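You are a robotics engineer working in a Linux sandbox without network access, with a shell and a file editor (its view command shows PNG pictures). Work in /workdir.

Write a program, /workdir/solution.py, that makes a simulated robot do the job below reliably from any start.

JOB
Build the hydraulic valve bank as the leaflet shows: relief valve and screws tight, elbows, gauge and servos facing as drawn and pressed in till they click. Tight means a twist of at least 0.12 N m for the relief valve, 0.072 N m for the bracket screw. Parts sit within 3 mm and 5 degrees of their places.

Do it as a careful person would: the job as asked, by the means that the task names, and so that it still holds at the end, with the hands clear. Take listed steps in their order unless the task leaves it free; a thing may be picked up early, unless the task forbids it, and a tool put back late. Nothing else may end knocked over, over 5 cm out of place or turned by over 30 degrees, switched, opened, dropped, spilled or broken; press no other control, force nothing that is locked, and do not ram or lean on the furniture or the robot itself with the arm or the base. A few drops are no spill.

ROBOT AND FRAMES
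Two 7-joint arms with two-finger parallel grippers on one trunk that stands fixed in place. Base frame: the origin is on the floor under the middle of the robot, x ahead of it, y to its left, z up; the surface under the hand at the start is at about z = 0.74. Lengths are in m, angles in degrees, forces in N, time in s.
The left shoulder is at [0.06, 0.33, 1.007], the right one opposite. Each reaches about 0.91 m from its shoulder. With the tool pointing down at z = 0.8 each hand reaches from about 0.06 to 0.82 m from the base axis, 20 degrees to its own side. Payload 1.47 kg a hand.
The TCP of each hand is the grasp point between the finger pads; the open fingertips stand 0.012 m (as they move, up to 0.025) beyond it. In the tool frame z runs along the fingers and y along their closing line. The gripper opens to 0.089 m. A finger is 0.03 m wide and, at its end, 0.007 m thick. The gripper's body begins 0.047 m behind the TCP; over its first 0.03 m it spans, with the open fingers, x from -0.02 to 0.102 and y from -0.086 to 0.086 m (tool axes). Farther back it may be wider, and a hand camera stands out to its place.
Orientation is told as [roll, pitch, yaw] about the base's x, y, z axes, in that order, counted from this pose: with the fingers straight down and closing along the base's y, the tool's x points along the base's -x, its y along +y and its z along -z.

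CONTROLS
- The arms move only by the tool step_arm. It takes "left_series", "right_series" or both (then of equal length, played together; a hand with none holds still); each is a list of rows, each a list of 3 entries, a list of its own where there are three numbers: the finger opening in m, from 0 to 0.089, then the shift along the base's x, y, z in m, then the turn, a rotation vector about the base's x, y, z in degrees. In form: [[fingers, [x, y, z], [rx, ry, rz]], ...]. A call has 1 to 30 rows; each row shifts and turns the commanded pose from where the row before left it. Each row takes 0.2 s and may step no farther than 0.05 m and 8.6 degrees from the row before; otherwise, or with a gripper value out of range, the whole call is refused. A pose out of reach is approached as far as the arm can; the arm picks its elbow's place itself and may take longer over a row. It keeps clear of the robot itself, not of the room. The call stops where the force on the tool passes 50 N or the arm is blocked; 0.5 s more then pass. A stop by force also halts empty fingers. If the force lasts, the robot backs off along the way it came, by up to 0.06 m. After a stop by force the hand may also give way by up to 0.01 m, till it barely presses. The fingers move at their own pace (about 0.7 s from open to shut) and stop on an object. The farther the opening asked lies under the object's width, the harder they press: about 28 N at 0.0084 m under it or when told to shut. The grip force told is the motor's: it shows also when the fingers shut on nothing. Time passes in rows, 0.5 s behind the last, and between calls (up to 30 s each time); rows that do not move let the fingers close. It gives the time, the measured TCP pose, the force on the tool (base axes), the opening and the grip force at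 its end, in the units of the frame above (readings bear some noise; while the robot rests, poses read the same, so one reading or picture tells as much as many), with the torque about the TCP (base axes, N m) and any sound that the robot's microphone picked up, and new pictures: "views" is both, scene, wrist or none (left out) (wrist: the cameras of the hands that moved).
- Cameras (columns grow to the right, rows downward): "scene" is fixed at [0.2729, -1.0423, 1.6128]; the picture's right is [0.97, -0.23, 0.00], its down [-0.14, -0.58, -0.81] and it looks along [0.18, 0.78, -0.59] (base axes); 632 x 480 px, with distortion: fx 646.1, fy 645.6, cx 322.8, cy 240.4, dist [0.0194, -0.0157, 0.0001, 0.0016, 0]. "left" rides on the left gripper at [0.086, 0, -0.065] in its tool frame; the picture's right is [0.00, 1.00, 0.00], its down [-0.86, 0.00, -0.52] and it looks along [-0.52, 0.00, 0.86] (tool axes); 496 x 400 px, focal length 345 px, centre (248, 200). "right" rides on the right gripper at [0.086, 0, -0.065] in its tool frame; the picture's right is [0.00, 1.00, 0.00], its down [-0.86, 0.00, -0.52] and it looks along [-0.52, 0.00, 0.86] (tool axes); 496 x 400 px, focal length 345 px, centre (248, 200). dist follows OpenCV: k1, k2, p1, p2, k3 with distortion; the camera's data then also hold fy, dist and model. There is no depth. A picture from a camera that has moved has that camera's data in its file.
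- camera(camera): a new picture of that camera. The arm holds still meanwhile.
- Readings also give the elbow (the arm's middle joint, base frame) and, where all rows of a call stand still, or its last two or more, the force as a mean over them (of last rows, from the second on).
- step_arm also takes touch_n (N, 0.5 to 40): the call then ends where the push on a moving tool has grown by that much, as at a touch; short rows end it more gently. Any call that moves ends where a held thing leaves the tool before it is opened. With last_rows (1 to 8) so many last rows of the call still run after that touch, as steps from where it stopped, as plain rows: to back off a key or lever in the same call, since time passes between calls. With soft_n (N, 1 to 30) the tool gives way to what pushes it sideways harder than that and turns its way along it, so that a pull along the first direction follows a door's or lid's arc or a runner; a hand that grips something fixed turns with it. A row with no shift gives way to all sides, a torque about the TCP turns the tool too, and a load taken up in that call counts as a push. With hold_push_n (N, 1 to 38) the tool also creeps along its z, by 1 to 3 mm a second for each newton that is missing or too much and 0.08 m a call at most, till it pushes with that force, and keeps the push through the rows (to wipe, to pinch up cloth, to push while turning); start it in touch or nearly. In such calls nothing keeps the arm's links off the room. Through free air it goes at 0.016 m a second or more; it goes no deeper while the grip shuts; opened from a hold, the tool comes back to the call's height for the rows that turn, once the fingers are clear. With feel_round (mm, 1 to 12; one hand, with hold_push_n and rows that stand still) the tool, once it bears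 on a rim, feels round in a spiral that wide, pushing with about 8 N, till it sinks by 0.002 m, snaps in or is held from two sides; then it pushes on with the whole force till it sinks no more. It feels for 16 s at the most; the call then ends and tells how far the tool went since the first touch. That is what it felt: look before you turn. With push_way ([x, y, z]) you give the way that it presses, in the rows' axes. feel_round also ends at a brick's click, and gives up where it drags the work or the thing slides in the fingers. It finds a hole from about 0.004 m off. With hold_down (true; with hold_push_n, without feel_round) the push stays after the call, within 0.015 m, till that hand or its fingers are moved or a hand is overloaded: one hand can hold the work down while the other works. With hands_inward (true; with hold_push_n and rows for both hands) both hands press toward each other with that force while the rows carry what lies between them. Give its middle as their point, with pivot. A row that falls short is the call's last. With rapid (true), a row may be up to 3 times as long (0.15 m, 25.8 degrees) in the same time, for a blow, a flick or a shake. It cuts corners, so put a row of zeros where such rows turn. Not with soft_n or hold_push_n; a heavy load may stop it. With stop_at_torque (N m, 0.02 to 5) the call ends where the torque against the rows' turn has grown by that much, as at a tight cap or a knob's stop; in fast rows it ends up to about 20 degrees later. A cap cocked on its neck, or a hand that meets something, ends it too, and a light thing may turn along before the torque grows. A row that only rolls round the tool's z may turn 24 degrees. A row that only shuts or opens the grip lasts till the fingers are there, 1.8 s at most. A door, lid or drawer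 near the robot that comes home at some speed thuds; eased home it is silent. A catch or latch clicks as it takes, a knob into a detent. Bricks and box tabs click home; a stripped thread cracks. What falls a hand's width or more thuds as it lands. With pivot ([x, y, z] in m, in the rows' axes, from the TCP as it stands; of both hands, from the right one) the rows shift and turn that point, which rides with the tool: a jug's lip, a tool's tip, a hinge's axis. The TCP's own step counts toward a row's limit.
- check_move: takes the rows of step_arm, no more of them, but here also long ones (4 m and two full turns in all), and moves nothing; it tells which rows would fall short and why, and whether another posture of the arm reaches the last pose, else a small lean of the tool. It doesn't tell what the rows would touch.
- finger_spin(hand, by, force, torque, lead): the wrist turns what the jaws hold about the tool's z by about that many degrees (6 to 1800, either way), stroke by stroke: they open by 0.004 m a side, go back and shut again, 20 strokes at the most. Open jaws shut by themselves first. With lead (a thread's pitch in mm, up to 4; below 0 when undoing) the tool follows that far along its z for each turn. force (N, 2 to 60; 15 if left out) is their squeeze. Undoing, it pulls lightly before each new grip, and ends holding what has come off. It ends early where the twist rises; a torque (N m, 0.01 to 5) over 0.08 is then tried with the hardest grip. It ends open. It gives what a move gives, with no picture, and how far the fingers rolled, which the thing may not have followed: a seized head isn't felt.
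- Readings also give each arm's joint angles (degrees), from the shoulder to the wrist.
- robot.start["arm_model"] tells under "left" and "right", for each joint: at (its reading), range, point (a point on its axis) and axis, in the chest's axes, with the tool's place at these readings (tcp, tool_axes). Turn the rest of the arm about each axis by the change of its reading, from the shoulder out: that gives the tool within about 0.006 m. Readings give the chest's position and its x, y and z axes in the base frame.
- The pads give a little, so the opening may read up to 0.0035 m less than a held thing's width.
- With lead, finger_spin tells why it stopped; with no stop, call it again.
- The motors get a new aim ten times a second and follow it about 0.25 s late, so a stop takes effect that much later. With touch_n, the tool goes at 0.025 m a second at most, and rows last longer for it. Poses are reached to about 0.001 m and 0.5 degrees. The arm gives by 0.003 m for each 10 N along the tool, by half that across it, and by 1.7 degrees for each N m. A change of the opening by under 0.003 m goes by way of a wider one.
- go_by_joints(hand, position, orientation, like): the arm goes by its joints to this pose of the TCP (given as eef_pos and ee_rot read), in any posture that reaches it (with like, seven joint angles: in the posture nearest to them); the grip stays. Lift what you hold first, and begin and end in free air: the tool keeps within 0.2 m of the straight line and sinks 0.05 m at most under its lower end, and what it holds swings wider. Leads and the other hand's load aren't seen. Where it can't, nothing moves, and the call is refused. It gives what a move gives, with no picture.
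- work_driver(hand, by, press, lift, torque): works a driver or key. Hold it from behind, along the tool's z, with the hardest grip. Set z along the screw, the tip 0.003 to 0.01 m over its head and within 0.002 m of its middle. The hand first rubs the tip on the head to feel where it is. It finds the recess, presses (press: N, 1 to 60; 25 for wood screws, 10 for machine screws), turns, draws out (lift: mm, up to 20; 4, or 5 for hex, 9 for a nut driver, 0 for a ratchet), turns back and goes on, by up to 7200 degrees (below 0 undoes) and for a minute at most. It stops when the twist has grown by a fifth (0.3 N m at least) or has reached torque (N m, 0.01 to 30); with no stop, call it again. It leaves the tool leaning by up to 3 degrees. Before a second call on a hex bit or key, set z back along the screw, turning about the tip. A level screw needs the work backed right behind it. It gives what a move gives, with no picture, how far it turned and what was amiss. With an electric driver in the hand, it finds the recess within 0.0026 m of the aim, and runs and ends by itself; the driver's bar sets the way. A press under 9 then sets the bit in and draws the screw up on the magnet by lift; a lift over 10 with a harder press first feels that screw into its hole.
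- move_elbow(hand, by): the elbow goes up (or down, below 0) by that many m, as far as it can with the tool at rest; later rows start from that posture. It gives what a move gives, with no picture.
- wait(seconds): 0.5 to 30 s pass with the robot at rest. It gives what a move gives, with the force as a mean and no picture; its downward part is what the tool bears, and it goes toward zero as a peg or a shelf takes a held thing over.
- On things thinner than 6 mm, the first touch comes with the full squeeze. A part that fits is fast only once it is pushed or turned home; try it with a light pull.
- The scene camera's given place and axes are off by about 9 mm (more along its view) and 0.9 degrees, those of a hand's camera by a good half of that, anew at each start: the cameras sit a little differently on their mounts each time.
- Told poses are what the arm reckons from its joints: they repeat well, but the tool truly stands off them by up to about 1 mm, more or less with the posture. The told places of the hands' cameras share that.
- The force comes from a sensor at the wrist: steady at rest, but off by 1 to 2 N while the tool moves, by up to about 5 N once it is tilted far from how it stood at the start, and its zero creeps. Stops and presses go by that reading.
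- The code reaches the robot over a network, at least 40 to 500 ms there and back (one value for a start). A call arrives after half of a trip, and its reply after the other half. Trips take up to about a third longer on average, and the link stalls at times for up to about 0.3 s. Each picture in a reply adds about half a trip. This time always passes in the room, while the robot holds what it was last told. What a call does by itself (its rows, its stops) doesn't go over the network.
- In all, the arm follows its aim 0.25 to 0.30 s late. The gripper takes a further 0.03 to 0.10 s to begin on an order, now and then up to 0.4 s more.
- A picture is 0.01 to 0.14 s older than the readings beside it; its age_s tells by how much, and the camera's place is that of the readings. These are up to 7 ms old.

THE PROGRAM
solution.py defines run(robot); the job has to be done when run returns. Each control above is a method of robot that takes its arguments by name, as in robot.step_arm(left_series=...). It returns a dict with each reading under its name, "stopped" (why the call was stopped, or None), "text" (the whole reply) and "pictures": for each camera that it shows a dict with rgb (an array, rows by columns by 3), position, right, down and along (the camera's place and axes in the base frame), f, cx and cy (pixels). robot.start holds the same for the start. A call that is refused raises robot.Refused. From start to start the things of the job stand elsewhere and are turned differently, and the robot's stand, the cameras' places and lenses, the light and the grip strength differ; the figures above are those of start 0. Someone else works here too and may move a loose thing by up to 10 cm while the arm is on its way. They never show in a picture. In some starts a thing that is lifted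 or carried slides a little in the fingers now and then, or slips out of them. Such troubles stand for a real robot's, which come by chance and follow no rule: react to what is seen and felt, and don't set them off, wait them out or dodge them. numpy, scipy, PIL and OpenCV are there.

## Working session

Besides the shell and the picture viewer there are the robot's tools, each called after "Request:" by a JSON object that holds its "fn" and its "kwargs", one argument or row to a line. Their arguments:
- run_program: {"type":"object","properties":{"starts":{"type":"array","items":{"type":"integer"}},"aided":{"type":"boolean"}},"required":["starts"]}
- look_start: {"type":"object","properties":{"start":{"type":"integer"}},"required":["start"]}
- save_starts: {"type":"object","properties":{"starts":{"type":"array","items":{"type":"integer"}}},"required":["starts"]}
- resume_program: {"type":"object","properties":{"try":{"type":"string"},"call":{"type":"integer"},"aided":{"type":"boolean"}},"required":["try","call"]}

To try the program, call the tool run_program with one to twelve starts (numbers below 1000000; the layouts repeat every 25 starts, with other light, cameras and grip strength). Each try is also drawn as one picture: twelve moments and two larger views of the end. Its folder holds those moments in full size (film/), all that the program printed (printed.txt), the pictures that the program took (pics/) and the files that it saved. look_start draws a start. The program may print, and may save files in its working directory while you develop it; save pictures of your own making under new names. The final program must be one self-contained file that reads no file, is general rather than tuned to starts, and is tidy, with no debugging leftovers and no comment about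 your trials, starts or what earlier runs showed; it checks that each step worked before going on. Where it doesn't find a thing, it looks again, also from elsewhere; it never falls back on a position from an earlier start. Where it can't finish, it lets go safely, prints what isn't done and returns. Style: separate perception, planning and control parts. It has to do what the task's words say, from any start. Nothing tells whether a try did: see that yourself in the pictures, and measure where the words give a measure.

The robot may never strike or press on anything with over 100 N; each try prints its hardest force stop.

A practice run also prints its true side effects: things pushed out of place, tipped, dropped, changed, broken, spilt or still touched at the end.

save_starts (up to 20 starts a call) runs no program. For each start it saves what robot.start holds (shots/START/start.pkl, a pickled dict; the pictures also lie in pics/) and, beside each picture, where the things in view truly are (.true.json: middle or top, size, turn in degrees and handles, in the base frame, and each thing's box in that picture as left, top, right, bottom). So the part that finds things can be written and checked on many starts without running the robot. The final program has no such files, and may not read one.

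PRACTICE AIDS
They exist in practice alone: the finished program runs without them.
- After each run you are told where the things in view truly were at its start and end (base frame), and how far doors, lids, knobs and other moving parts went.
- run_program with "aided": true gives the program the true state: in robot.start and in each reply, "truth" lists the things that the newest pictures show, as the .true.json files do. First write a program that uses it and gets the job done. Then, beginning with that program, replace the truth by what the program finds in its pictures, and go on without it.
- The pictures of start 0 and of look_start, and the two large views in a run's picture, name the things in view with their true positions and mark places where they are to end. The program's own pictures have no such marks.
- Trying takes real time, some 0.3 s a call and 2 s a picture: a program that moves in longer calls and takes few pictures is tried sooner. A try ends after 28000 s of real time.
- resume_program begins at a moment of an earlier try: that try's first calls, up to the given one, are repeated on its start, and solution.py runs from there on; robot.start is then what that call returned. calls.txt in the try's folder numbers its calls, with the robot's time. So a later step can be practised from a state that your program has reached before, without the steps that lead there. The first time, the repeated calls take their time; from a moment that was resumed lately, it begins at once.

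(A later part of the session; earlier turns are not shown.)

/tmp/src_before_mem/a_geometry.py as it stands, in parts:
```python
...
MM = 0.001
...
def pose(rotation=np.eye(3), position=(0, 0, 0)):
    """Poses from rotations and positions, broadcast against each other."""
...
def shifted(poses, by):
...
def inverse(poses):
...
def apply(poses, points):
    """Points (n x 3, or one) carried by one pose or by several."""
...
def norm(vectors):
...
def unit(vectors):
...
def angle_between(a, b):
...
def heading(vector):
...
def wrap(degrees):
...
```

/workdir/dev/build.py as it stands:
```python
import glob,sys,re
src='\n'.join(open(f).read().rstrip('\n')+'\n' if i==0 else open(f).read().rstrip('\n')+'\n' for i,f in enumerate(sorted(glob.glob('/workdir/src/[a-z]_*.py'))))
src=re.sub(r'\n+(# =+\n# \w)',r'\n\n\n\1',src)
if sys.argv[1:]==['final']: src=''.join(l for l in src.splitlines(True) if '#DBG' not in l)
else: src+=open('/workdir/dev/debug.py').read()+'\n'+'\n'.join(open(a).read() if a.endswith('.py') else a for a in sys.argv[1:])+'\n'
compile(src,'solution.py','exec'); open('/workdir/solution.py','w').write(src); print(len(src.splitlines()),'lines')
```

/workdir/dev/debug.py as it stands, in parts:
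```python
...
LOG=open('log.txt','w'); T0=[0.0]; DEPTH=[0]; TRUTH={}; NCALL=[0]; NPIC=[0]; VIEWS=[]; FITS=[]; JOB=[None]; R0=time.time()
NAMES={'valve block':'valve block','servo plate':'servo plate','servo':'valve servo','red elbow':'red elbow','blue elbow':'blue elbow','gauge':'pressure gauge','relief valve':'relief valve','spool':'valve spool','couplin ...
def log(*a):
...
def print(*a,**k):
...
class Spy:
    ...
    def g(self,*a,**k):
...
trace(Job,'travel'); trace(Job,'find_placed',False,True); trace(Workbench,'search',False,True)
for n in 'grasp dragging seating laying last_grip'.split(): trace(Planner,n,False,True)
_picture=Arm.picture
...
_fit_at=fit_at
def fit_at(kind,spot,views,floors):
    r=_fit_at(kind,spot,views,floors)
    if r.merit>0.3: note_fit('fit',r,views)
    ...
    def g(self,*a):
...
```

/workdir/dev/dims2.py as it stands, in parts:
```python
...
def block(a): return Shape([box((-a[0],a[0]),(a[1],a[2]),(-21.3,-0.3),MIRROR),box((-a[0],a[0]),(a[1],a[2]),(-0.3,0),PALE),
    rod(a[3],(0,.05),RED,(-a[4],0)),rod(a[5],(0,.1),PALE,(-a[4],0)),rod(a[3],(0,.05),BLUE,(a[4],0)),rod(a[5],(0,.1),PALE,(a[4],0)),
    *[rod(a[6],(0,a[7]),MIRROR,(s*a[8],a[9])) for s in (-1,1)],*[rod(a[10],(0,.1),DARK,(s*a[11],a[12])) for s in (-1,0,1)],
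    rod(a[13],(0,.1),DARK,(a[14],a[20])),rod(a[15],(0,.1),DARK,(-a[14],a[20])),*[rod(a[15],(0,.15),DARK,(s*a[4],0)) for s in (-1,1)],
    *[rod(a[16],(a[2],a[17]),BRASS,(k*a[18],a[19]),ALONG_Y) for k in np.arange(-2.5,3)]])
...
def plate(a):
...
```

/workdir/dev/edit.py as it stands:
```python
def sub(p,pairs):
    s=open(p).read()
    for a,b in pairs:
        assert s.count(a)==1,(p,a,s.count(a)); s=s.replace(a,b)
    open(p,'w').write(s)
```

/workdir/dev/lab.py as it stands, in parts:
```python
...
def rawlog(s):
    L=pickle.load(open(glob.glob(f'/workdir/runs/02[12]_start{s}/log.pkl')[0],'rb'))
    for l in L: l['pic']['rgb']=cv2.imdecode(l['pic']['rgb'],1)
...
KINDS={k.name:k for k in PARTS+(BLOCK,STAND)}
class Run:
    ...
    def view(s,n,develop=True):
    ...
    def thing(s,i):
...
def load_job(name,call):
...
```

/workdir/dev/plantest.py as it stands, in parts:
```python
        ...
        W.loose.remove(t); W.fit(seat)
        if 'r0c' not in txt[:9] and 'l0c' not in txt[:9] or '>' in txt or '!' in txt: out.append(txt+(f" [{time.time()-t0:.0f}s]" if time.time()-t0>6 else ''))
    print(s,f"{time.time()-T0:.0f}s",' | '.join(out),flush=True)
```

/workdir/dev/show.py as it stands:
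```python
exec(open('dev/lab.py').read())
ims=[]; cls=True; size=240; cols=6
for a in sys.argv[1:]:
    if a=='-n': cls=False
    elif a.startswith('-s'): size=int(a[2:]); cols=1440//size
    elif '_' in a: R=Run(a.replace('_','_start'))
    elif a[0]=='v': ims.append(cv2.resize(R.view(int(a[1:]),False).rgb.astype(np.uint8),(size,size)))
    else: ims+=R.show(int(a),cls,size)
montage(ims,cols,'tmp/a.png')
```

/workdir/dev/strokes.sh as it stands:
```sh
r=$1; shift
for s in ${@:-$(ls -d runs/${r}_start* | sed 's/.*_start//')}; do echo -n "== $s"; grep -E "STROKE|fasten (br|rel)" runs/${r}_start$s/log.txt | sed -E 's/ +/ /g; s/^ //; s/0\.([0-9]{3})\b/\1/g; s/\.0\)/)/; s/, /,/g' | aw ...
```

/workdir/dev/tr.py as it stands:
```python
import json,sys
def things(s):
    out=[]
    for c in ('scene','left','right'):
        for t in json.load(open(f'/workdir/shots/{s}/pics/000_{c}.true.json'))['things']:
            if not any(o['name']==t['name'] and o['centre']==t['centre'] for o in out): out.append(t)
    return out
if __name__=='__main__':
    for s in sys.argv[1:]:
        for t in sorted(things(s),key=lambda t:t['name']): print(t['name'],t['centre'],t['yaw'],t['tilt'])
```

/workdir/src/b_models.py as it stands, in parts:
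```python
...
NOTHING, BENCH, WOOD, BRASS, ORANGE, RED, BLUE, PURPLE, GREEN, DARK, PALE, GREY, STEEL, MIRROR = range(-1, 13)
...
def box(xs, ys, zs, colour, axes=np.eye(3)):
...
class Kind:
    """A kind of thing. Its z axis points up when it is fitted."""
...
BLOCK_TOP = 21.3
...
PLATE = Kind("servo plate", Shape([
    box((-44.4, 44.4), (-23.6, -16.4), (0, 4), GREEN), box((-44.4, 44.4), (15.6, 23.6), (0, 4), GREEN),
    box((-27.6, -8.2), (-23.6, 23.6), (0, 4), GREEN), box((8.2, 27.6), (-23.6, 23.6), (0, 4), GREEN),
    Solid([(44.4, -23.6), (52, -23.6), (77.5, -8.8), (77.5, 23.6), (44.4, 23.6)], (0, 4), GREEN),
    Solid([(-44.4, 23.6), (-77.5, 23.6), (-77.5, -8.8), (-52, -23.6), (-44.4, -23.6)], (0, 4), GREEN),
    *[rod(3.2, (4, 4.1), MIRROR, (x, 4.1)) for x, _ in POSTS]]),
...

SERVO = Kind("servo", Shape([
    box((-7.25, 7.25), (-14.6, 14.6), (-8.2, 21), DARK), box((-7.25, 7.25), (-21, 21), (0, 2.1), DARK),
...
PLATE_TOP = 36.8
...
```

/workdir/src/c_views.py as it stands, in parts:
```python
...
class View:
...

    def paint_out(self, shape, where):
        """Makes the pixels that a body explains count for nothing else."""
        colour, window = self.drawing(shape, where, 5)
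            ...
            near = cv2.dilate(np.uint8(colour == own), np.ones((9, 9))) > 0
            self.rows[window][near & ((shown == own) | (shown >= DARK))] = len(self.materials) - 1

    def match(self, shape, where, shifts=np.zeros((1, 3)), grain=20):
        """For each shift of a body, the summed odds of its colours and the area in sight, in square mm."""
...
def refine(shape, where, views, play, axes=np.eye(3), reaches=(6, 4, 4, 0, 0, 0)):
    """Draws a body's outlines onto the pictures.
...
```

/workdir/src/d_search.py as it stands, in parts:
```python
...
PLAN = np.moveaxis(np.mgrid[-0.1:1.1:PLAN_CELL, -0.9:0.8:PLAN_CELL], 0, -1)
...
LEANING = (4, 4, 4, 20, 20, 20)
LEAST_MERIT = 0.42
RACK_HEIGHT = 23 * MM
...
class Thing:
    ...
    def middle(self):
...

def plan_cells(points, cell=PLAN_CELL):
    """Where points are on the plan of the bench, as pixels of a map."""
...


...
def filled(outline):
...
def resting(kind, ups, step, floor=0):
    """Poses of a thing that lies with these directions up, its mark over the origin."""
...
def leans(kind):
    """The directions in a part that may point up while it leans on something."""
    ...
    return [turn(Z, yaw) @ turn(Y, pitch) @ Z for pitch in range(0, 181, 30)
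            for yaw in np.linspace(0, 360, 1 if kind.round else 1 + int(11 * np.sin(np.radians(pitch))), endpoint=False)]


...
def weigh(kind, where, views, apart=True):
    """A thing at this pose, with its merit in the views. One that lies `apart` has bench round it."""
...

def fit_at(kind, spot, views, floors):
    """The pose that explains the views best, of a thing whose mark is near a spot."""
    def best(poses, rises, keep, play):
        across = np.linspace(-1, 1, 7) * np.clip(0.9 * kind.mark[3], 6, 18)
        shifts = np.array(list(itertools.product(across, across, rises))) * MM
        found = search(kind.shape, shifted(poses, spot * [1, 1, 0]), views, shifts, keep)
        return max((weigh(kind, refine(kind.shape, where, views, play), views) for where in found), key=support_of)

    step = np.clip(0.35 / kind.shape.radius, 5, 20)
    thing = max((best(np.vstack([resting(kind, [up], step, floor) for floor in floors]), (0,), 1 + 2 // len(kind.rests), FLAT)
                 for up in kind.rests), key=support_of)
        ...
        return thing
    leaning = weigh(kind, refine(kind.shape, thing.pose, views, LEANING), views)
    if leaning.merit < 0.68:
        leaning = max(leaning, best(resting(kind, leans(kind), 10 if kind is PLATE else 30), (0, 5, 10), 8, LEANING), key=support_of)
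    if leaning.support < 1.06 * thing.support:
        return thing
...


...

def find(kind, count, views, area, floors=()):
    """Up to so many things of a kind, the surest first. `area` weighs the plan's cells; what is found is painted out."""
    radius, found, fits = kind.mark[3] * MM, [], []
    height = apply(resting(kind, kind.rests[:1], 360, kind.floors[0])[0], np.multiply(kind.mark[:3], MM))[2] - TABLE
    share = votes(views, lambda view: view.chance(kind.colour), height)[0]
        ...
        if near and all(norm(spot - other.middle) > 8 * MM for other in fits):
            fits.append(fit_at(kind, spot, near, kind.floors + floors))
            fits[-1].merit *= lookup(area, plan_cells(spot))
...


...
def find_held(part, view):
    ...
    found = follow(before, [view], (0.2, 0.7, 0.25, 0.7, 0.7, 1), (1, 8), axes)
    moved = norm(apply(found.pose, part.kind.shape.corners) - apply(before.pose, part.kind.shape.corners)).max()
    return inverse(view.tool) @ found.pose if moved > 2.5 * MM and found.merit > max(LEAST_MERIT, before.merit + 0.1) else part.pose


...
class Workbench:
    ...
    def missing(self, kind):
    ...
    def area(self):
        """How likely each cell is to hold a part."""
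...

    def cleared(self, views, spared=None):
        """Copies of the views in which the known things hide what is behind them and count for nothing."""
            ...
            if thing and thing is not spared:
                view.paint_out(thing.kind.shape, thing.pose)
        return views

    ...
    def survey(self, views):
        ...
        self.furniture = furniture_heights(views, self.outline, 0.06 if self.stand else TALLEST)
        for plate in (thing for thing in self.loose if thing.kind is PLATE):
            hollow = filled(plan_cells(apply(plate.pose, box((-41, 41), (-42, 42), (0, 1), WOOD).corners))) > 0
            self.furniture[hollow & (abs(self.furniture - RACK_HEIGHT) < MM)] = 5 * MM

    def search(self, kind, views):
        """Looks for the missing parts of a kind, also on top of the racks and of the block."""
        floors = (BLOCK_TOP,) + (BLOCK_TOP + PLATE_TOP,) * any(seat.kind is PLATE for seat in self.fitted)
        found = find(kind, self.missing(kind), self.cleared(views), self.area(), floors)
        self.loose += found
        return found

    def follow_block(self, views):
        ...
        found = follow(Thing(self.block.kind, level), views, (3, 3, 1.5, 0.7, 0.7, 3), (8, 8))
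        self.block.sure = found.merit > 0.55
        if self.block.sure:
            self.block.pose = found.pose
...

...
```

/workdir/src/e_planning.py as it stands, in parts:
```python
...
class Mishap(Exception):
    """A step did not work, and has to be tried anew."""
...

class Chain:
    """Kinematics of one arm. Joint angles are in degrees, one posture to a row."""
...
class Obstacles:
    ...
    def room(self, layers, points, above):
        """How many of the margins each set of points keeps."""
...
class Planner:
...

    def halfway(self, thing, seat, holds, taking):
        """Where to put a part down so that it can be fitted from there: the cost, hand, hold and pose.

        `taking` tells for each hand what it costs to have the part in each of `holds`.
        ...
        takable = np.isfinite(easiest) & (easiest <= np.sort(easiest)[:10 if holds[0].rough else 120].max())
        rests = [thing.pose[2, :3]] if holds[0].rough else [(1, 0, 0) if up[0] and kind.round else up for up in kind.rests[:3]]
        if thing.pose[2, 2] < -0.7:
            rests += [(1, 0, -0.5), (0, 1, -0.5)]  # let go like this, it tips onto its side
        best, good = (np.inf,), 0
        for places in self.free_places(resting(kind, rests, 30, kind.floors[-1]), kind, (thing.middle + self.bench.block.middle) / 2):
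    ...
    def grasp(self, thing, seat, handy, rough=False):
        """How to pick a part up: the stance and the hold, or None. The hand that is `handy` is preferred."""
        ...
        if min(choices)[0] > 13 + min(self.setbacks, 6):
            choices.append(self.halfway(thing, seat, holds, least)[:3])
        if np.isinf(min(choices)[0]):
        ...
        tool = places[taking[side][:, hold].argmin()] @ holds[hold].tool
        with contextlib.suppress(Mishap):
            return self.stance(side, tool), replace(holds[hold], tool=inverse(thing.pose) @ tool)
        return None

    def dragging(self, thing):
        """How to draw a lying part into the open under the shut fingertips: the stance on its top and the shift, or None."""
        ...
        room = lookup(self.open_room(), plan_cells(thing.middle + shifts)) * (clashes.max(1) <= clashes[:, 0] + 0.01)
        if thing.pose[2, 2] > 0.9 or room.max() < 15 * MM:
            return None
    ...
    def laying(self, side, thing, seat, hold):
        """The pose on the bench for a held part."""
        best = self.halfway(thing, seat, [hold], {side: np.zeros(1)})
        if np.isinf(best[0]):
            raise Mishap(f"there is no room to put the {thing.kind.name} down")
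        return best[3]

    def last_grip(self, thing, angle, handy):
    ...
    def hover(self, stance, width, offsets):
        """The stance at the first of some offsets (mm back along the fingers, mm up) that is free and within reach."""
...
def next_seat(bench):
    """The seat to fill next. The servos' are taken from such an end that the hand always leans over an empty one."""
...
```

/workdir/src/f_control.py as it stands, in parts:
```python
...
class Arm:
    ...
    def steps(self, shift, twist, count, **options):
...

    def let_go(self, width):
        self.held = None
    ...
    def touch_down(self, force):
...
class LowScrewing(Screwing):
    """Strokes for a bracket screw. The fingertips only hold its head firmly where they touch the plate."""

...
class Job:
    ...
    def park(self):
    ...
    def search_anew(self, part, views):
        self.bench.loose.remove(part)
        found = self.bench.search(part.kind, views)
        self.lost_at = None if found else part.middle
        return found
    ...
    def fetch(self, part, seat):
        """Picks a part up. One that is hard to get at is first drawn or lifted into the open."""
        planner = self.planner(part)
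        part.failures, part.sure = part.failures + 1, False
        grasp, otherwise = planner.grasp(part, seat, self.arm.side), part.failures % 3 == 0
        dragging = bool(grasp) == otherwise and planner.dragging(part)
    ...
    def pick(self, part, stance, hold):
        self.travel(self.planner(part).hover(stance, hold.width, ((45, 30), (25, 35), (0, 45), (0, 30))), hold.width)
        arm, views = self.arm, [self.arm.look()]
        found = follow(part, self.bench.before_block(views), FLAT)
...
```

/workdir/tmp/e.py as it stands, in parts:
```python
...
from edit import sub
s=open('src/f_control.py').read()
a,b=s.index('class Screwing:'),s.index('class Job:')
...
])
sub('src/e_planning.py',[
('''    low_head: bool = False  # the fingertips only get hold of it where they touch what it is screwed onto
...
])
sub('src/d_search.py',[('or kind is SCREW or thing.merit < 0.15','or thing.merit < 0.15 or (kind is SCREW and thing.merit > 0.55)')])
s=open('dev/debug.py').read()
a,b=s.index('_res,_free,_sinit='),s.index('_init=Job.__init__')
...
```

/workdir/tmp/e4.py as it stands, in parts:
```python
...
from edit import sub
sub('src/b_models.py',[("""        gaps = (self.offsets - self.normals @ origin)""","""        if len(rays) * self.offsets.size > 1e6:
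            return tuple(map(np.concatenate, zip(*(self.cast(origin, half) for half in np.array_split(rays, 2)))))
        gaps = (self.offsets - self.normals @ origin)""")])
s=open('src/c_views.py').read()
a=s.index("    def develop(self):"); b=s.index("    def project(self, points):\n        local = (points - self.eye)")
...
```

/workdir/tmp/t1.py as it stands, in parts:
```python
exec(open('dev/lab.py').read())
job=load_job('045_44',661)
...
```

```bash
cd /workdir; cp -r src tmp/src_045; cat > tmp/e1.py <<'E'
import sys; sys.path.insert(0,'dev')
from edit import sub
sub('src/c_views.py',[
('''    def paint_out(self, shape, where):
        """Makes the pixels that a body explains count for nothing else."""''',
'''    def paint_out(self, shape, where, greys=DARK):
        """Makes the pixels that a body explains count for nothing else: those of its own colours, and the greys from `greys` on."""'''),
('(shown >= DARK))] = len','(shown >= greys))] = len')])
sub('src/d_search.py',[
('''def fit_at(kind, spot, views, floors):
    """The pose that explains the views best, of a thing whose mark is near a spot."""''',
'''def fit_at(kind, spot, views, floors, hints):
    """The pose that explains the views best, of a thing whose mark is near a spot. `hints` are poses that it may have."""'''),
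('''    leaning = weigh(kind, refine(kind.shape, thing.pose, views, LEANING), views)
    if leaning.merit < 0.68:
        leaning = max(leaning, best(resting(kind, leans(kind), 10 if kind is PLATE else 30), (0, 5, 10), 8, LEANING), key=support_of)
''','''    starts = [thing.pose] + [where for where in hints if norm(where[:3, 3] - spot) < kind.shape.radius]
    leaning = max((weigh(kind, refine(kind.shape, where, views, LEANING), views) for where in starts), key=support_of)
    if leaning.merit < 0.68:
        poses = resting(kind, leans(kind), np.clip(0.5 / kind.shape.radius, 10, 30), min(floors))
        leaning = max(leaning, best(poses, (0, 5, 10), 8, LEANING), key=support_of)
'''),
('''def find(kind, count, views, area, floors=()):
    """Up to so many things of a kind, the surest first. `area` weighs the plan's cells; what is found is painted out."""
    radius, found, fits = kind.mark[3] * MM, [], []
    height = apply(resting(kind, kind.rests[:1], 360, kind.floors[0])[0],''',
'''def find(kind, count, views, area, floors=(), hints=()):
    """Up to so many things of a kind, the surest first. `area` weighs the plan's cells; what is found is painted out."""
    radius, floors, found, fits = kind.mark[3] * MM, floors or kind.floors, [], []
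    height = apply(resting(kind, kind.rests[:1], 360, floors[0])[0],'''),
('fit_at(kind, spot, near, kind.floors + floors))','fit_at(kind, spot, near, floors, hints))'),
('''    def cleared(self, views, spared=None):''','''    def cleared(self, views, spared=None, greys=DARK):'''),
('''                view.paint_out(thing.kind.shape, thing.pose)
        return views''','''                view.paint_out(thing.kind.shape, thing.pose, greys)
        return views'''),
('''        for plate in (thing for thing in self.loose if thing.kind is PLATE):
            hollow = filled(plan_cells(apply(plate.pose, box((-41, 41), (-42, 42), (0, 1), WOOD).corners))) > 0
            self.furniture[hollow & (abs(self.furniture - RACK_HEIGHT) < MM)] = 5 * MM

    def search(self, kind, views):
        """Looks for the missing parts of a kind, also on top of the racks and of the block."""
        floors = (BLOCK_TOP,) + (BLOCK_TOP + PLATE_TOP,) * any(seat.kind is PLATE for seat in self.fitted)
        found = find(kind, self.missing(kind), self.cleared(views), self.area(), floors)
        self.loose += found
        return found
''','''        for plate, rest in itertools.product((thing for thing in self.loose if thing.kind is PLATE), PLATE_REST):
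            under = (filled(plan_cells(apply(plate.pose, rest.corners))) > 0) & (self.furniture < RACK_HEIGHT + MM)
            self.furniture[under] = np.minimum(self.furniture[under], rest.corners[:, 2].max())

    def search(self, kind, views, hints=()):
        """Looks for the missing parts of a kind on the bench and the racks, or else on top of the block and of its plate."""
        found = find(kind, self.missing(kind), self.cleared(views), self.area(), kind.floors + (BLOCK_TOP,), hints)
        for top in (BLOCK_TOP, BLOCK_TOP + PLATE_TOP)[:1 + any(seat.kind is PLATE for seat in self.fitted)]:
            on_block = np.float32(filled(plan_cells(apply(self.block.pose, 1.15 * self.block.kind.shape.corners))))
            found = found or find(kind, 1, self.cleared(views, greys=DARK + (kind is SERVO)), on_block, (top, top - 10), hints)
        self.loose += found
        return found
'''),
('''        self.block.sure = found.merit > 0.55
''','''        self.block.sure = found.merit > (LEAST_MERIT if shift_between(found, self.block) < 3.5 * MM else 0.55)
'''),
('''    moved = norm(apply(found.pose, part.kind.shape.corners) - apply(before.pose, part.kind.shape.corners)).max()
    return inverse(view.tool) @ found.pose if moved > 2.5 * MM and found.merit > max(LEAST_MERIT, before.merit + 0.1) else part.pose
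''','''    slid = shift_between(found, before) > 2.5 * MM and found.merit > max(LEAST_MERIT, before.merit + 0.1)
    return inverse(view.tool) @ found.pose if slid else part.pose
'''),
('''def plan_cells(''','''def shift_between(thing, other):
    """How far a thing's corners are, at most, from where they are in another fit of it."""
    return norm(apply(thing.pose, thing.kind.shape.corners) - apply(other.pose, thing.kind.shape.corners)).max()


def plan_cells('''),
])
sub('src/b_models.py',[('''SERVO = Kind(''','''PLATE_REST = (box((-58, 58), (-42, 42), (0, 14), WOOD), box((-41, 41), (-42, 42), (0, 5), WOOD))  # its ribs, and its floor

SERVO = Kind(''')])
sub('src/e_planning.py',[
('''    def halfway(self, thing, seat, holds, taking):
        """Where to put a part down so that it can be fitted from there: the cost, hand, hold and pose.
''','''    def halfway(self, thing, seat, holds, taking, rests):
        """Where to put a part down, with one of `rests` up, so that it can be fitted from there: the cost, hand, hold and pose.
'''),
('''        rests = [thing.pose[2, :3]] if holds[0].rough else [(1, 0, 0) if up[0] and kind.round else up for up in kind.rests[:3]]
        if thing.pose[2, 2] < -0.7:
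            rests += [(1, 0, -0.5), (0, 1, -0.5)]  # let go like this, it tips onto its side
''',''),
('''class Chain:''','''def rests_for(thing, rough):
    """The directions in a part that may point up when it is put down. From a rough hold it goes down as it lay."""
    rests = [thing.pose[2, :3]] if rough else [(1, 0, 0) if up[0] and thing.kind.round else up for up in thing.kind.rests[:3]]
    return rests + [(1, 0, -0.5), (0, 1, -0.5)] * bool(thing.pose[2, 2] < -0.7)  # let go like this, it tips onto its side


class Chain:'''),
('self.halfway(thing, seat, holds, least)[:3]','self.halfway(thing, seat, holds, least, rests_for(thing, rough))[:3]'),
('''        """The pose on the bench for a held part."""
        best = self.halfway(thing, seat, [hold], {side: np.zeros(1)})
        if np.isinf(best[0]):
            raise Mishap(f"there is no room to put the {thing.kind.name} down")
        return best[3]
''','''        """The pose on the bench for a held part: one that it rests in, or else one from which it tips into such a pose."""
        up, rests = thing.pose[2, :3], rests_for(thing, hold.rough)
        for rests in (rests, up + 1.5 * unit(np.array(rests, float)), [up]):
            best = self.halfway(thing, seat, [hold], {side: np.zeros(1)}, rests)
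            if np.isfinite(best[0]):
                return best[3]
        raise Mishap(f"there is no room to put the {thing.kind.name} down")

    def squaring(self, thing):
        """The turn that sets a servo square in its rack. Standing crosswise it is wedged, and would take the rack along."""
        racks = cv2.connectedComponents(np.uint8(self.bench.furniture > 0))[1]
        near = racks[(norm(PLAN - thing.middle[:2]) < 0.025) & (racks > 0)]
        if thing.kind is not SERVO or thing.pose[2, 2] < 0.97 or not len(near):
            return 0
        corners = cv2.boxPoints(cv2.minAreaRect(np.float32(PLAN[racks == np.bincount(near).argmax()] / MM)))
        return wrap(4 * (heading(corners[1] - corners[0]) - heading(thing.pose[:3, 0]))) / 4
'''),
('if thing.pose[2, 2] > 0.9 or room.max() < 15 * MM:','if (thing.pose[2, 2] > 0.9 and thing.kind is not PLATE) or room.max() < 15 * MM:'),
])
sub('src/f_control.py',[
('found = self.bench.search(part.kind, views)','found = self.bench.search(part.kind, views, [part.pose])'),
('''        self.travel(self.planner(part).hover(stance, hold.width, ((45, 30), (25, 35), (0, 45), (0, 30))), hold.width)
''','''        planner = self.planner(part)
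        self.travel(planner.hover(stance, hold.width, ((45, 30), (25, 35), (0, 45), (0, 30))), hold.width)
'''),
('''            self.bench.loose.remove(part)
        finally:''','''            self.bench.loose.remove(part)
            arm.wrest(planner.squaring(part))
        finally:'''),
('''    def let_go(self, width):''','''    def wrest(self, angle):
        """Turns the gripped part about the vertical, bearing down so that what it stands in stays put."""
        if angle:
            self.touch_down(6)
            self.steps((0, 0, 0), angle * Z, 8, pivot=(self.tool[:3, :3] @ self.held.middle).tolist())

    def let_go(self, width):'''),
('''        with contextlib.suppress(Mishap):
            if self.arm.held:
                self.lay_down(next_seat(self.bench))
            self.park()
''','''        for self.setbacks in range(4):
            with contextlib.suppress(Mishap):
                if self.arm.held:
                    self.lay_down(next_seat(self.bench))
                self.park()
                break
'''),
])
sub('dev/debug.py',[('''def fit_at(kind,spot,views,floors):
    r=_fit_at(kind,spot,views,floors)''','''def fit_at(kind,spot,views,*a):
    r=_fit_at(kind,spot,views,*a)'''),("'grasp dragging seating laying last_grip'","'grasp dragging seating laying last_grip squaring'")])
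E
python tmp/e1.py; sed -n 1,12p src/b_models.py; sed -n 1,16p src/c_views.py; grep -n "def heading" -A3 src/a_geometry.py
```

```text
# ======================================================================================
# Models of the things
# ======================================================================================

NOTHING, BENCH, WOOD, BRASS, ORANGE, RED, BLUE, PURPLE, GREEN, DARK, PALE, GREY, STEEL, MIRROR = range(-1, 13)


class Solid:
    """A convex outline (counter-clockwise) drawn out along the z of `axes`."""

    def __init__(self, outline, heights, colour, axes=np.eye(3)):
        n = len(outline)
# ======================================================================================
# Perception
# ======================================================================================

# Each material's log(red/green), log(green/blue) and log(brightness) against the bench's: mean, spread, share.
PALETTE = (
    (BENCH, (0.00, -0.01, 0.07), (0.023, 0.040, 0.13), 10.5),
    (BENCH, (0.03, 0.03, -0.19), (0.023, 0.038, 0.25), 1.8),
    (WOOD, (0.14, 0.08, -0.43), (0.037, 0.076, 0.33), 0.5),
    (WOOD, (0.20, 0.15, -0.39), (0.033, 0.062, 0.17), 0.9),
    (WOOD, (0.22, 0.24, -0.92), (0.039, 0.074, 0.34), 0.6),
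    (BRASS, (0.09, 0.35, -0.02), (0.062, 0.194, 0.30), 0.2),
    (BRASS, (0.18, 0.68, -0.36), (0.034, 0.148, 0.21), 0.5),
    (BRASS, (0.25, 0.99, -0.53), (0.041, 0.209, 0.25), 0.3),
    (ORANGE, (0.54, 0.70, -0.65), (0.033, 0.128, 0.25), 0.4),
    (ORANGE, (0.45, 0.42, -0.36), (0.044, 0.112, 0.22), 0.6),
74:def heading(vector):
75-    return np.degrees(np.arctan2(vector[..., 1], vector[..., 0]))
76-
77-
```

```bash
cd /workdir; cat > tmp/t2.py <<'E'
exec(open('dev/lab.py').read())
def rep(t,tr):
    c=t.middle; x=min((x for x in tr if x['name']==NAMES[t.kind.name]),key=lambda x:norm(c-x['centre']))
    return f"m{t.merit:.2f} {t.pose[:3,3]*1000} yaw{heading(t.pose[:3,0]):.1f} up{np.round(t.pose[2,:3]*100)} tilt{angle_between(t.pose[:3,2],Z):.0f} e{(c-x['centre'])*1000} tyaw{x['yaw']} tilt{x['tilt']}"
NAMES={'servo':'valve servo','servo plate':'servo plate'}
for name,call,vs,kind in (('045_48',856,(859,861),SERVO),('045_48',865,(867,870),SERVO),('045_25',1031,(1035,1040),SERVO),('045_42',868,(872,874),SERVO),('045_44',674,(677,682),PLATE),('045_44',682,(684,689),PLATE),('045_48',894,(895,901),SERVO)):
  R=Run(name.replace('_','_start'))
  for hint in (0,1):
    job=load_job(name,call); views=[R.view(n) for n in vs]
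    part=min((t for t in job.bench.loose if t.kind is kind),key=lambda t:angle_between(views[0].axes[:,2],t.middle-views[0].eye))
    job.bench.loose.remove(part); t0=time.time()
    f=job.bench.search(kind,views,[part.pose]*hint)
    print(name,call,hint,[rep(t,views[0].truth+views[1].truth) for t in f],f"{time.time()-t0:.0f}s")
    if f and hint: print('   squaring',job.planner(f[0]).squaring(f[0]))
E
python tmp/t2.py
```

```text
045_48 856 0 ['m0.45 [753.15 329.97 761.36] yaw94.6 up[  -0.   -0. -100.] tilt180 e[ 1.14 -1.03  0.76] tyaw-87.0 tilt28'] 4s
045_48 856 1 ['m0.82 [751.44 330.82 753.72] yaw-86.5 up[ -0. -38.  92.] tilt22 e[ 0.81 -0.11  0.05] tyaw-87.0 tilt28'] 1s
   squaring 0
045_48 865 0 ['m0.57 [752.27 330.81 752.46] yaw92.6 up[  3. -28.  96.] tilt17 e[-0.74 -0.34 -1.09] tyaw-87.0 tilt28'] 4s
045_48 865 1 ['m0.83 [750.79 329.66 753.3 ] yaw-88.0 up[  2. -42.  91.] tilt25 e[ 0.28 -1.23 -0.43] tyaw-87.0 tilt28'] 1s
   squaring 0
045_25 1031 0 ['m0.68 [653.74 248.06 759.07] yaw-18.4 up[74.  7. 67.] tilt48 e[0.1  0.57 3.48] tyaw-14.0 tilt48'] 4s
045_25 1031 1 ['m0.69 [653.76 248.04 759.01] yaw-18.3 up[74.  6. 67.] tilt48 e[0.12 0.55 3.41] tyaw-14.0 tilt48'] 1s
   squaring 0
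045_42 868 0 ['m0.80 [595.04 231.66 763.31] yaw69.5 up[ -0.   7. 100.] tilt4 e[ 0.29 -0.42 -0.1 ] tyaw71.0 tilt0'] 4s
045_42 868 1 ['m0.81 [595.05 231.66 763.29] yaw69.5 up[ -0.   7. 100.] tilt4 e[ 0.3  -0.43 -0.12] tyaw71.0 tilt0'] 1s
   squaring 21.998389511042603
045_44 674 0 ['m0.73 [843.77 -56.71 747.83] yaw-109.7 up[ -0. -34.  94.] tilt20 e[0.42 0.06 1.76] tyaw-110.0 tilt20'] 2s
045_44 674 1 ['m0.73 [843.77 -56.71 747.83] yaw-109.7 up[ -0. -34.  94.] tilt20 e[0.42 0.06 1.76] tyaw-110.0 tilt20'] 2s
   squaring 0
045_44 682 0 ['m0.68 [844.26 -56.84 747.93] yaw-109.7 up[  0. -34.  94.] tilt20 e[ 0.92 -0.08  1.86] tyaw-110.0 tilt20'] 3s
045_44 682 1 ['m0.68 [844.26 -56.84 747.93] yaw-109.7 up[  0. -34.  94.] tilt20 e[ 0.92 -0.08  1.86] tyaw-110.0 tilt20'] 3s
   squaring 0
045_48 894 0 ['m0.66 [642.03  58.6  805.27] yaw-3.3 up[-1. 72. 70.] tilt46 e[-0.1   0.03  0.79] tyaw177.0 tilt46'] 16s
045_48 894 1 ['m0.66 [642.03  58.6  805.27] yaw-3.3 up[-1. 72. 70.] tilt46 e[-0.1   0.03  0.79] tyaw177.0 tilt46'] 16s
   squaring 0
```

```bash
cd /workdir; python - <<'E'
import sys; sys.path.insert(0,'dev')
from edit import sub
sub('src/d_search.py',[('1 if kind.round else 1 + int(11 * np.sin(np.radians(pitch))), endpoint=False)]','1 if kind.round or pitch % 180 == 0 else 8 if pitch % 120 == 30 else 12, endpoint=False)]')])
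E
sed -i 's/,(.045_42.*SERVO)):/):/' tmp/t2.py; python tmp/t2.py; python dev/show.py 045_25 -s360 209 210 211 v1040 v1035
```

```text
045_48 856 0 ['m0.45 [753.15 329.97 761.36] yaw94.6 up[  -0.   -0. -100.] tilt180 e[ 1.14 -1.03  0.76] tyaw-87.0 tilt28'] 5s
045_48 856 1 ['m0.82 [751.44 330.82 753.72] yaw-86.5 up[ -0. -38.  92.] tilt22 e[ 0.81 -0.11  0.05] tyaw-87.0 tilt28'] 1s
   squaring 0
045_48 865 0 ['m0.83 [750.73 329.67 753.3 ] yaw-87.9 up[  2. -42.  91.] tilt25 e[ 0.23 -1.22 -0.43] tyaw-87.0 tilt28'] 4s
045_48 865 1 ['m0.83 [750.79 329.66 753.3 ] yaw-88.0 up[  2. -42.  91.] tilt25 e[ 0.28 -1.23 -0.43] tyaw-87.0 tilt28'] 1s
   squaring 0
045_25 1031 0 ['m0.69 [653.75 248.03 759.05] yaw-18.3 up[74.  6. 67.] tilt48 e[0.11 0.54 3.45] tyaw-14.0 tilt48'] 5s
045_25 1031 1 ['m0.69 [653.76 248.04 759.01] yaw-18.3 up[74.  6. 67.] tilt48 e[0.12 0.55 3.41] tyaw-14.0 tilt48'] 1s
   squaring 0
```

View /workdir/tmp/a.png

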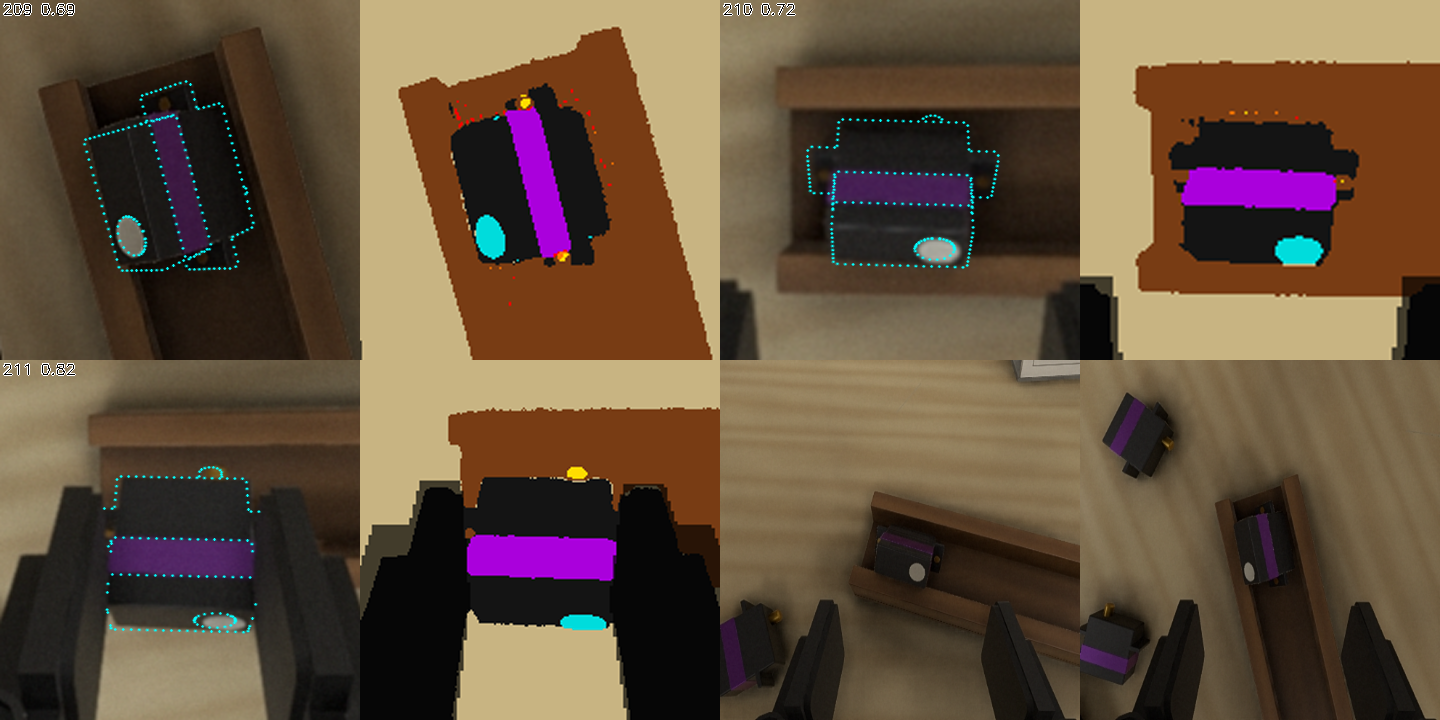

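```bash
cd /workdir; cat > dev/reg_lean.py <<'E'
exec(open('dev/lab.py').read())
import re
cases=[]
for d in sorted(glob.glob('runs/04[1345]_start*')):
    if not os.path.exists(d+'/log.pkl'): continue
    L=open(d+'/log.txt').read().split('\n'); ex=None; seen=set()
    for l in L:
        m=re.match(r'\s*[\d.]+ #(\d+)\s+examine (.*?) m\d',l)
        if m: ex=(int(m[1]),m[2])
        m=re.search(r'~ fit \d+ \(v(\d+), v(\d+)\) (.*?) m([\d.]+) \[(.*?)\].*tilt(\d+)',l)
        if m and ex and m[3]==ex[1]:
            t=int(m[6]); key=(m[3],t//4)
            if min(abs(t-a) for a in (0,90,180))>9 and key not in seen and m[3] not in('bracket screw','spool'):
                seen.add(key); cases.append((os.path.basename(d).replace('_start','_'),ex[0],(int(m[1]),int(m[2])),m[3],float(m[4]),t))
            ex=None
part=int(sys.argv[1])
for name,call,vs,kn,m0,tilt in cases[part::2]:
    R=Run(name.replace('_','_start')); kind=KINDS[kn]
    job=load_job(name,call); views=[R.view(n) for n in vs]
    p=min((t for t in job.bench.loose if t.kind is kind),key=lambda t:angle_between(views[0].axes[:,2],t.middle-views[0].eye))
    job.bench.loose.remove(p); t0=time.time()
    f=job.bench.search(kind,views)
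    print(name,call,kn,f"was {m0} tilt{tilt}",[f"m{t.merit:.2f} tilt{angle_between(t.pose[:3,2],Z):.0f}" for t in f],f"{time.time()-t0:.0f}s",flush=True)
E
(python dev/reg_lean.py 0 > tmp/r0.txt 2>&1 & python dev/reg_lean.py 1 > tmp/r1.txt 2>&1; wait); cat tmp/r0.txt tmp/r1.txt | sort > tmp/rA.txt
python - <<'E'
import sys; sys.path.insert(0,'dev')
from edit import sub
sub('src/d_search.py',[('    def best(poses, rises, keep, play):','    def best(poses, at, rises, keep, play):'),('shifted(poses, spot * [1, 1, 0]), views, shifts, keep)','shifted(poses, at * [1, 1, 0]), views, shifts, keep)'),
('for floor in floors]), (0,), 1 + 2','for floor in floors]), spot, (0,), 1 + 2'),
('best(poses, (0, 5, 10), 8, LEANING)','best(poses, apply(thing.pose, np.multiply(kind.mark[:3], MM)), (0, 5, 10), 8, LEANING)')])
E
(python dev/reg_lean.py 0 > tmp/r0.txt 2>&1 & python dev/reg_lean.py 1 > tmp/r1.txt 2>&1; wait); cat tmp/r0.txt tmp/r1.txt | sort | sed 's/.*tilt[0-9]* \[/[/' > tmp/rB.txt; paste tmp/rA.txt tmp/rB.txt
```

```text
041_11 383 red elbow was 0.81 tilt62 ['m0.79 tilt57'] 3s	['m0.78 tilt57'] 3s
041_23 870 servo was 0.87 tilt28 ['m0.86 tilt22'] 4s	['m0.86 tilt23'] 4s
043_13 66 relief valve was 0.73 tilt63 ['m0.73 tilt65'] 1s	['m0.73 tilt65'] 1s
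043_16 352 red elbow was 0.78 tilt67 ['m0.78 tilt72'] 1s	['m0.78 tilt72'] 1s
043_16 365 red elbow was 0.83 tilt69 ['m0.83 tilt65'] 3s	['m0.83 tilt65'] 4s
044_19 175 servo plate was 0.31 tilt17 ['m0.70 tilt16'] 1s	['m0.70 tilt16'] 1s
045_25 1031 servo was 0.69 tilt48 ['m0.69 tilt48'] 4s	['m0.68 tilt48'] 4s
045_44 674 servo plate was 0.73 tilt20 ['m0.73 tilt20'] 1s	['m0.73 tilt20'] 1s
045_44 93 relief valve was 0.91 tilt63 ['m0.91 tilt65'] 0s	['m0.91 tilt65'] 0s
045_48 856 servo was 0.4 tilt28 ['m0.45 tilt180'] 4s	['m0.81 tilt22'] 4s
```

```bash
cd /workdir; cat > tmp/t1.py <<'E'
exec(open('dev/lab.py').read())
def sh(g): return None if not g else (g[0].side,g[0].tool[:3,3]*1000,round(angle_between(g[0].tool[:3,2],-Z)),g[1] if isinstance(g[1],np.ndarray) else (g[1].width,g[1].rough))
for call in (661,689):
    job=load_job('045_44',call); b=job.bench
    part=[t for t in job.bench.loose if t.kind is PLATE][0]
    if call==661:
      for rest in PLATE_REST:
        under = (filled(plan_cells(apply(part.pose, rest.corners))) > 0) & (b.furniture < RACK_HEIGHT + MM)
        b.furniture[under] = np.minimum(b.furniture[under], rest.corners[:, 2].max())
    pl=job.planner(part); t0=time.time()
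    print(sh(pl.grasp(part,next_seat(b),'left')),sh(pl.dragging(part)),time.time()-t0)
job=load_job('045_25',1173); arm=job.arm; t0=time.time()
part = Thing(arm.held.kind, arm.tool @ arm.held.pose)
print(job.planner().laying(arm.side, part, next_seat(job.bench), replace(arm.hold, tool=inverse(arm.held.pose))),time.time()-t0)
E
python tmp/t1.py; cat dev/resume.py; grep -n "PRINT" runs/045_start22/log.txt | head -5
```

```text
('right', array([808.31, -32.63, 779.23]), 30, (0.055200000000000006, False)) ('right', array([805.89, -68.54, 786.45]), 35, array([ 0.02, -0.02,  0.  ])) 4.202441453933716
None ('right', array([815.2 , -76.28, 787.84]), 35, array([-0.02, -0.03,  0.  ])) 0.42632293701171875
[[-0.28  0.87  0.41  0.46]
 [-0.48 -0.5   0.72 -0.02]
 [ 0.83  0.    0.55  0.75]
 [ 0.    0.    0.    1.  ]] 5.762838125228882
# python dev/resume.py 025_7 CALL [extra lines]  -> builds solution.py resuming at the last checkpoint <= CALL
import sys,pickle,base64,subprocess
D=pickle.load(open(f"/workdir/runs/{sys.argv[1].replace('_','_start')}/log.pkl",'rb'))['states']
n=max(k for k in D if k<=int(sys.argv[2])); print('resume at call',n)
open('/workdir/tmp/state.py','w').write(f"RESUME=({n},{base64.b85encode(D[n])!r})\n")
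subprocess.run([sys.executable,'/workdir/dev/build.py','/workdir/tmp/state.py']+sys.argv[3:])
265: 406.1 #250   PRINT coupling 1: the fingers did not shut squarely on the part
441: 640.4 #373   PRINT blue elbow: the block is not where it was
464: 658.6 #383   PRINT blue elbow: the block is not where it was
493: 676.4 #395   PRINT blue elbow: the block is not where it was
511: 693.5 #403   PRINT blue elbow: the block is not where it was
```

```bash
cd /workdir; python dev/build.py "MOST_STEPS=24"; python -c "import ast;ast.parse(open('solution.py').read())"
```

```text
2305 lines
```

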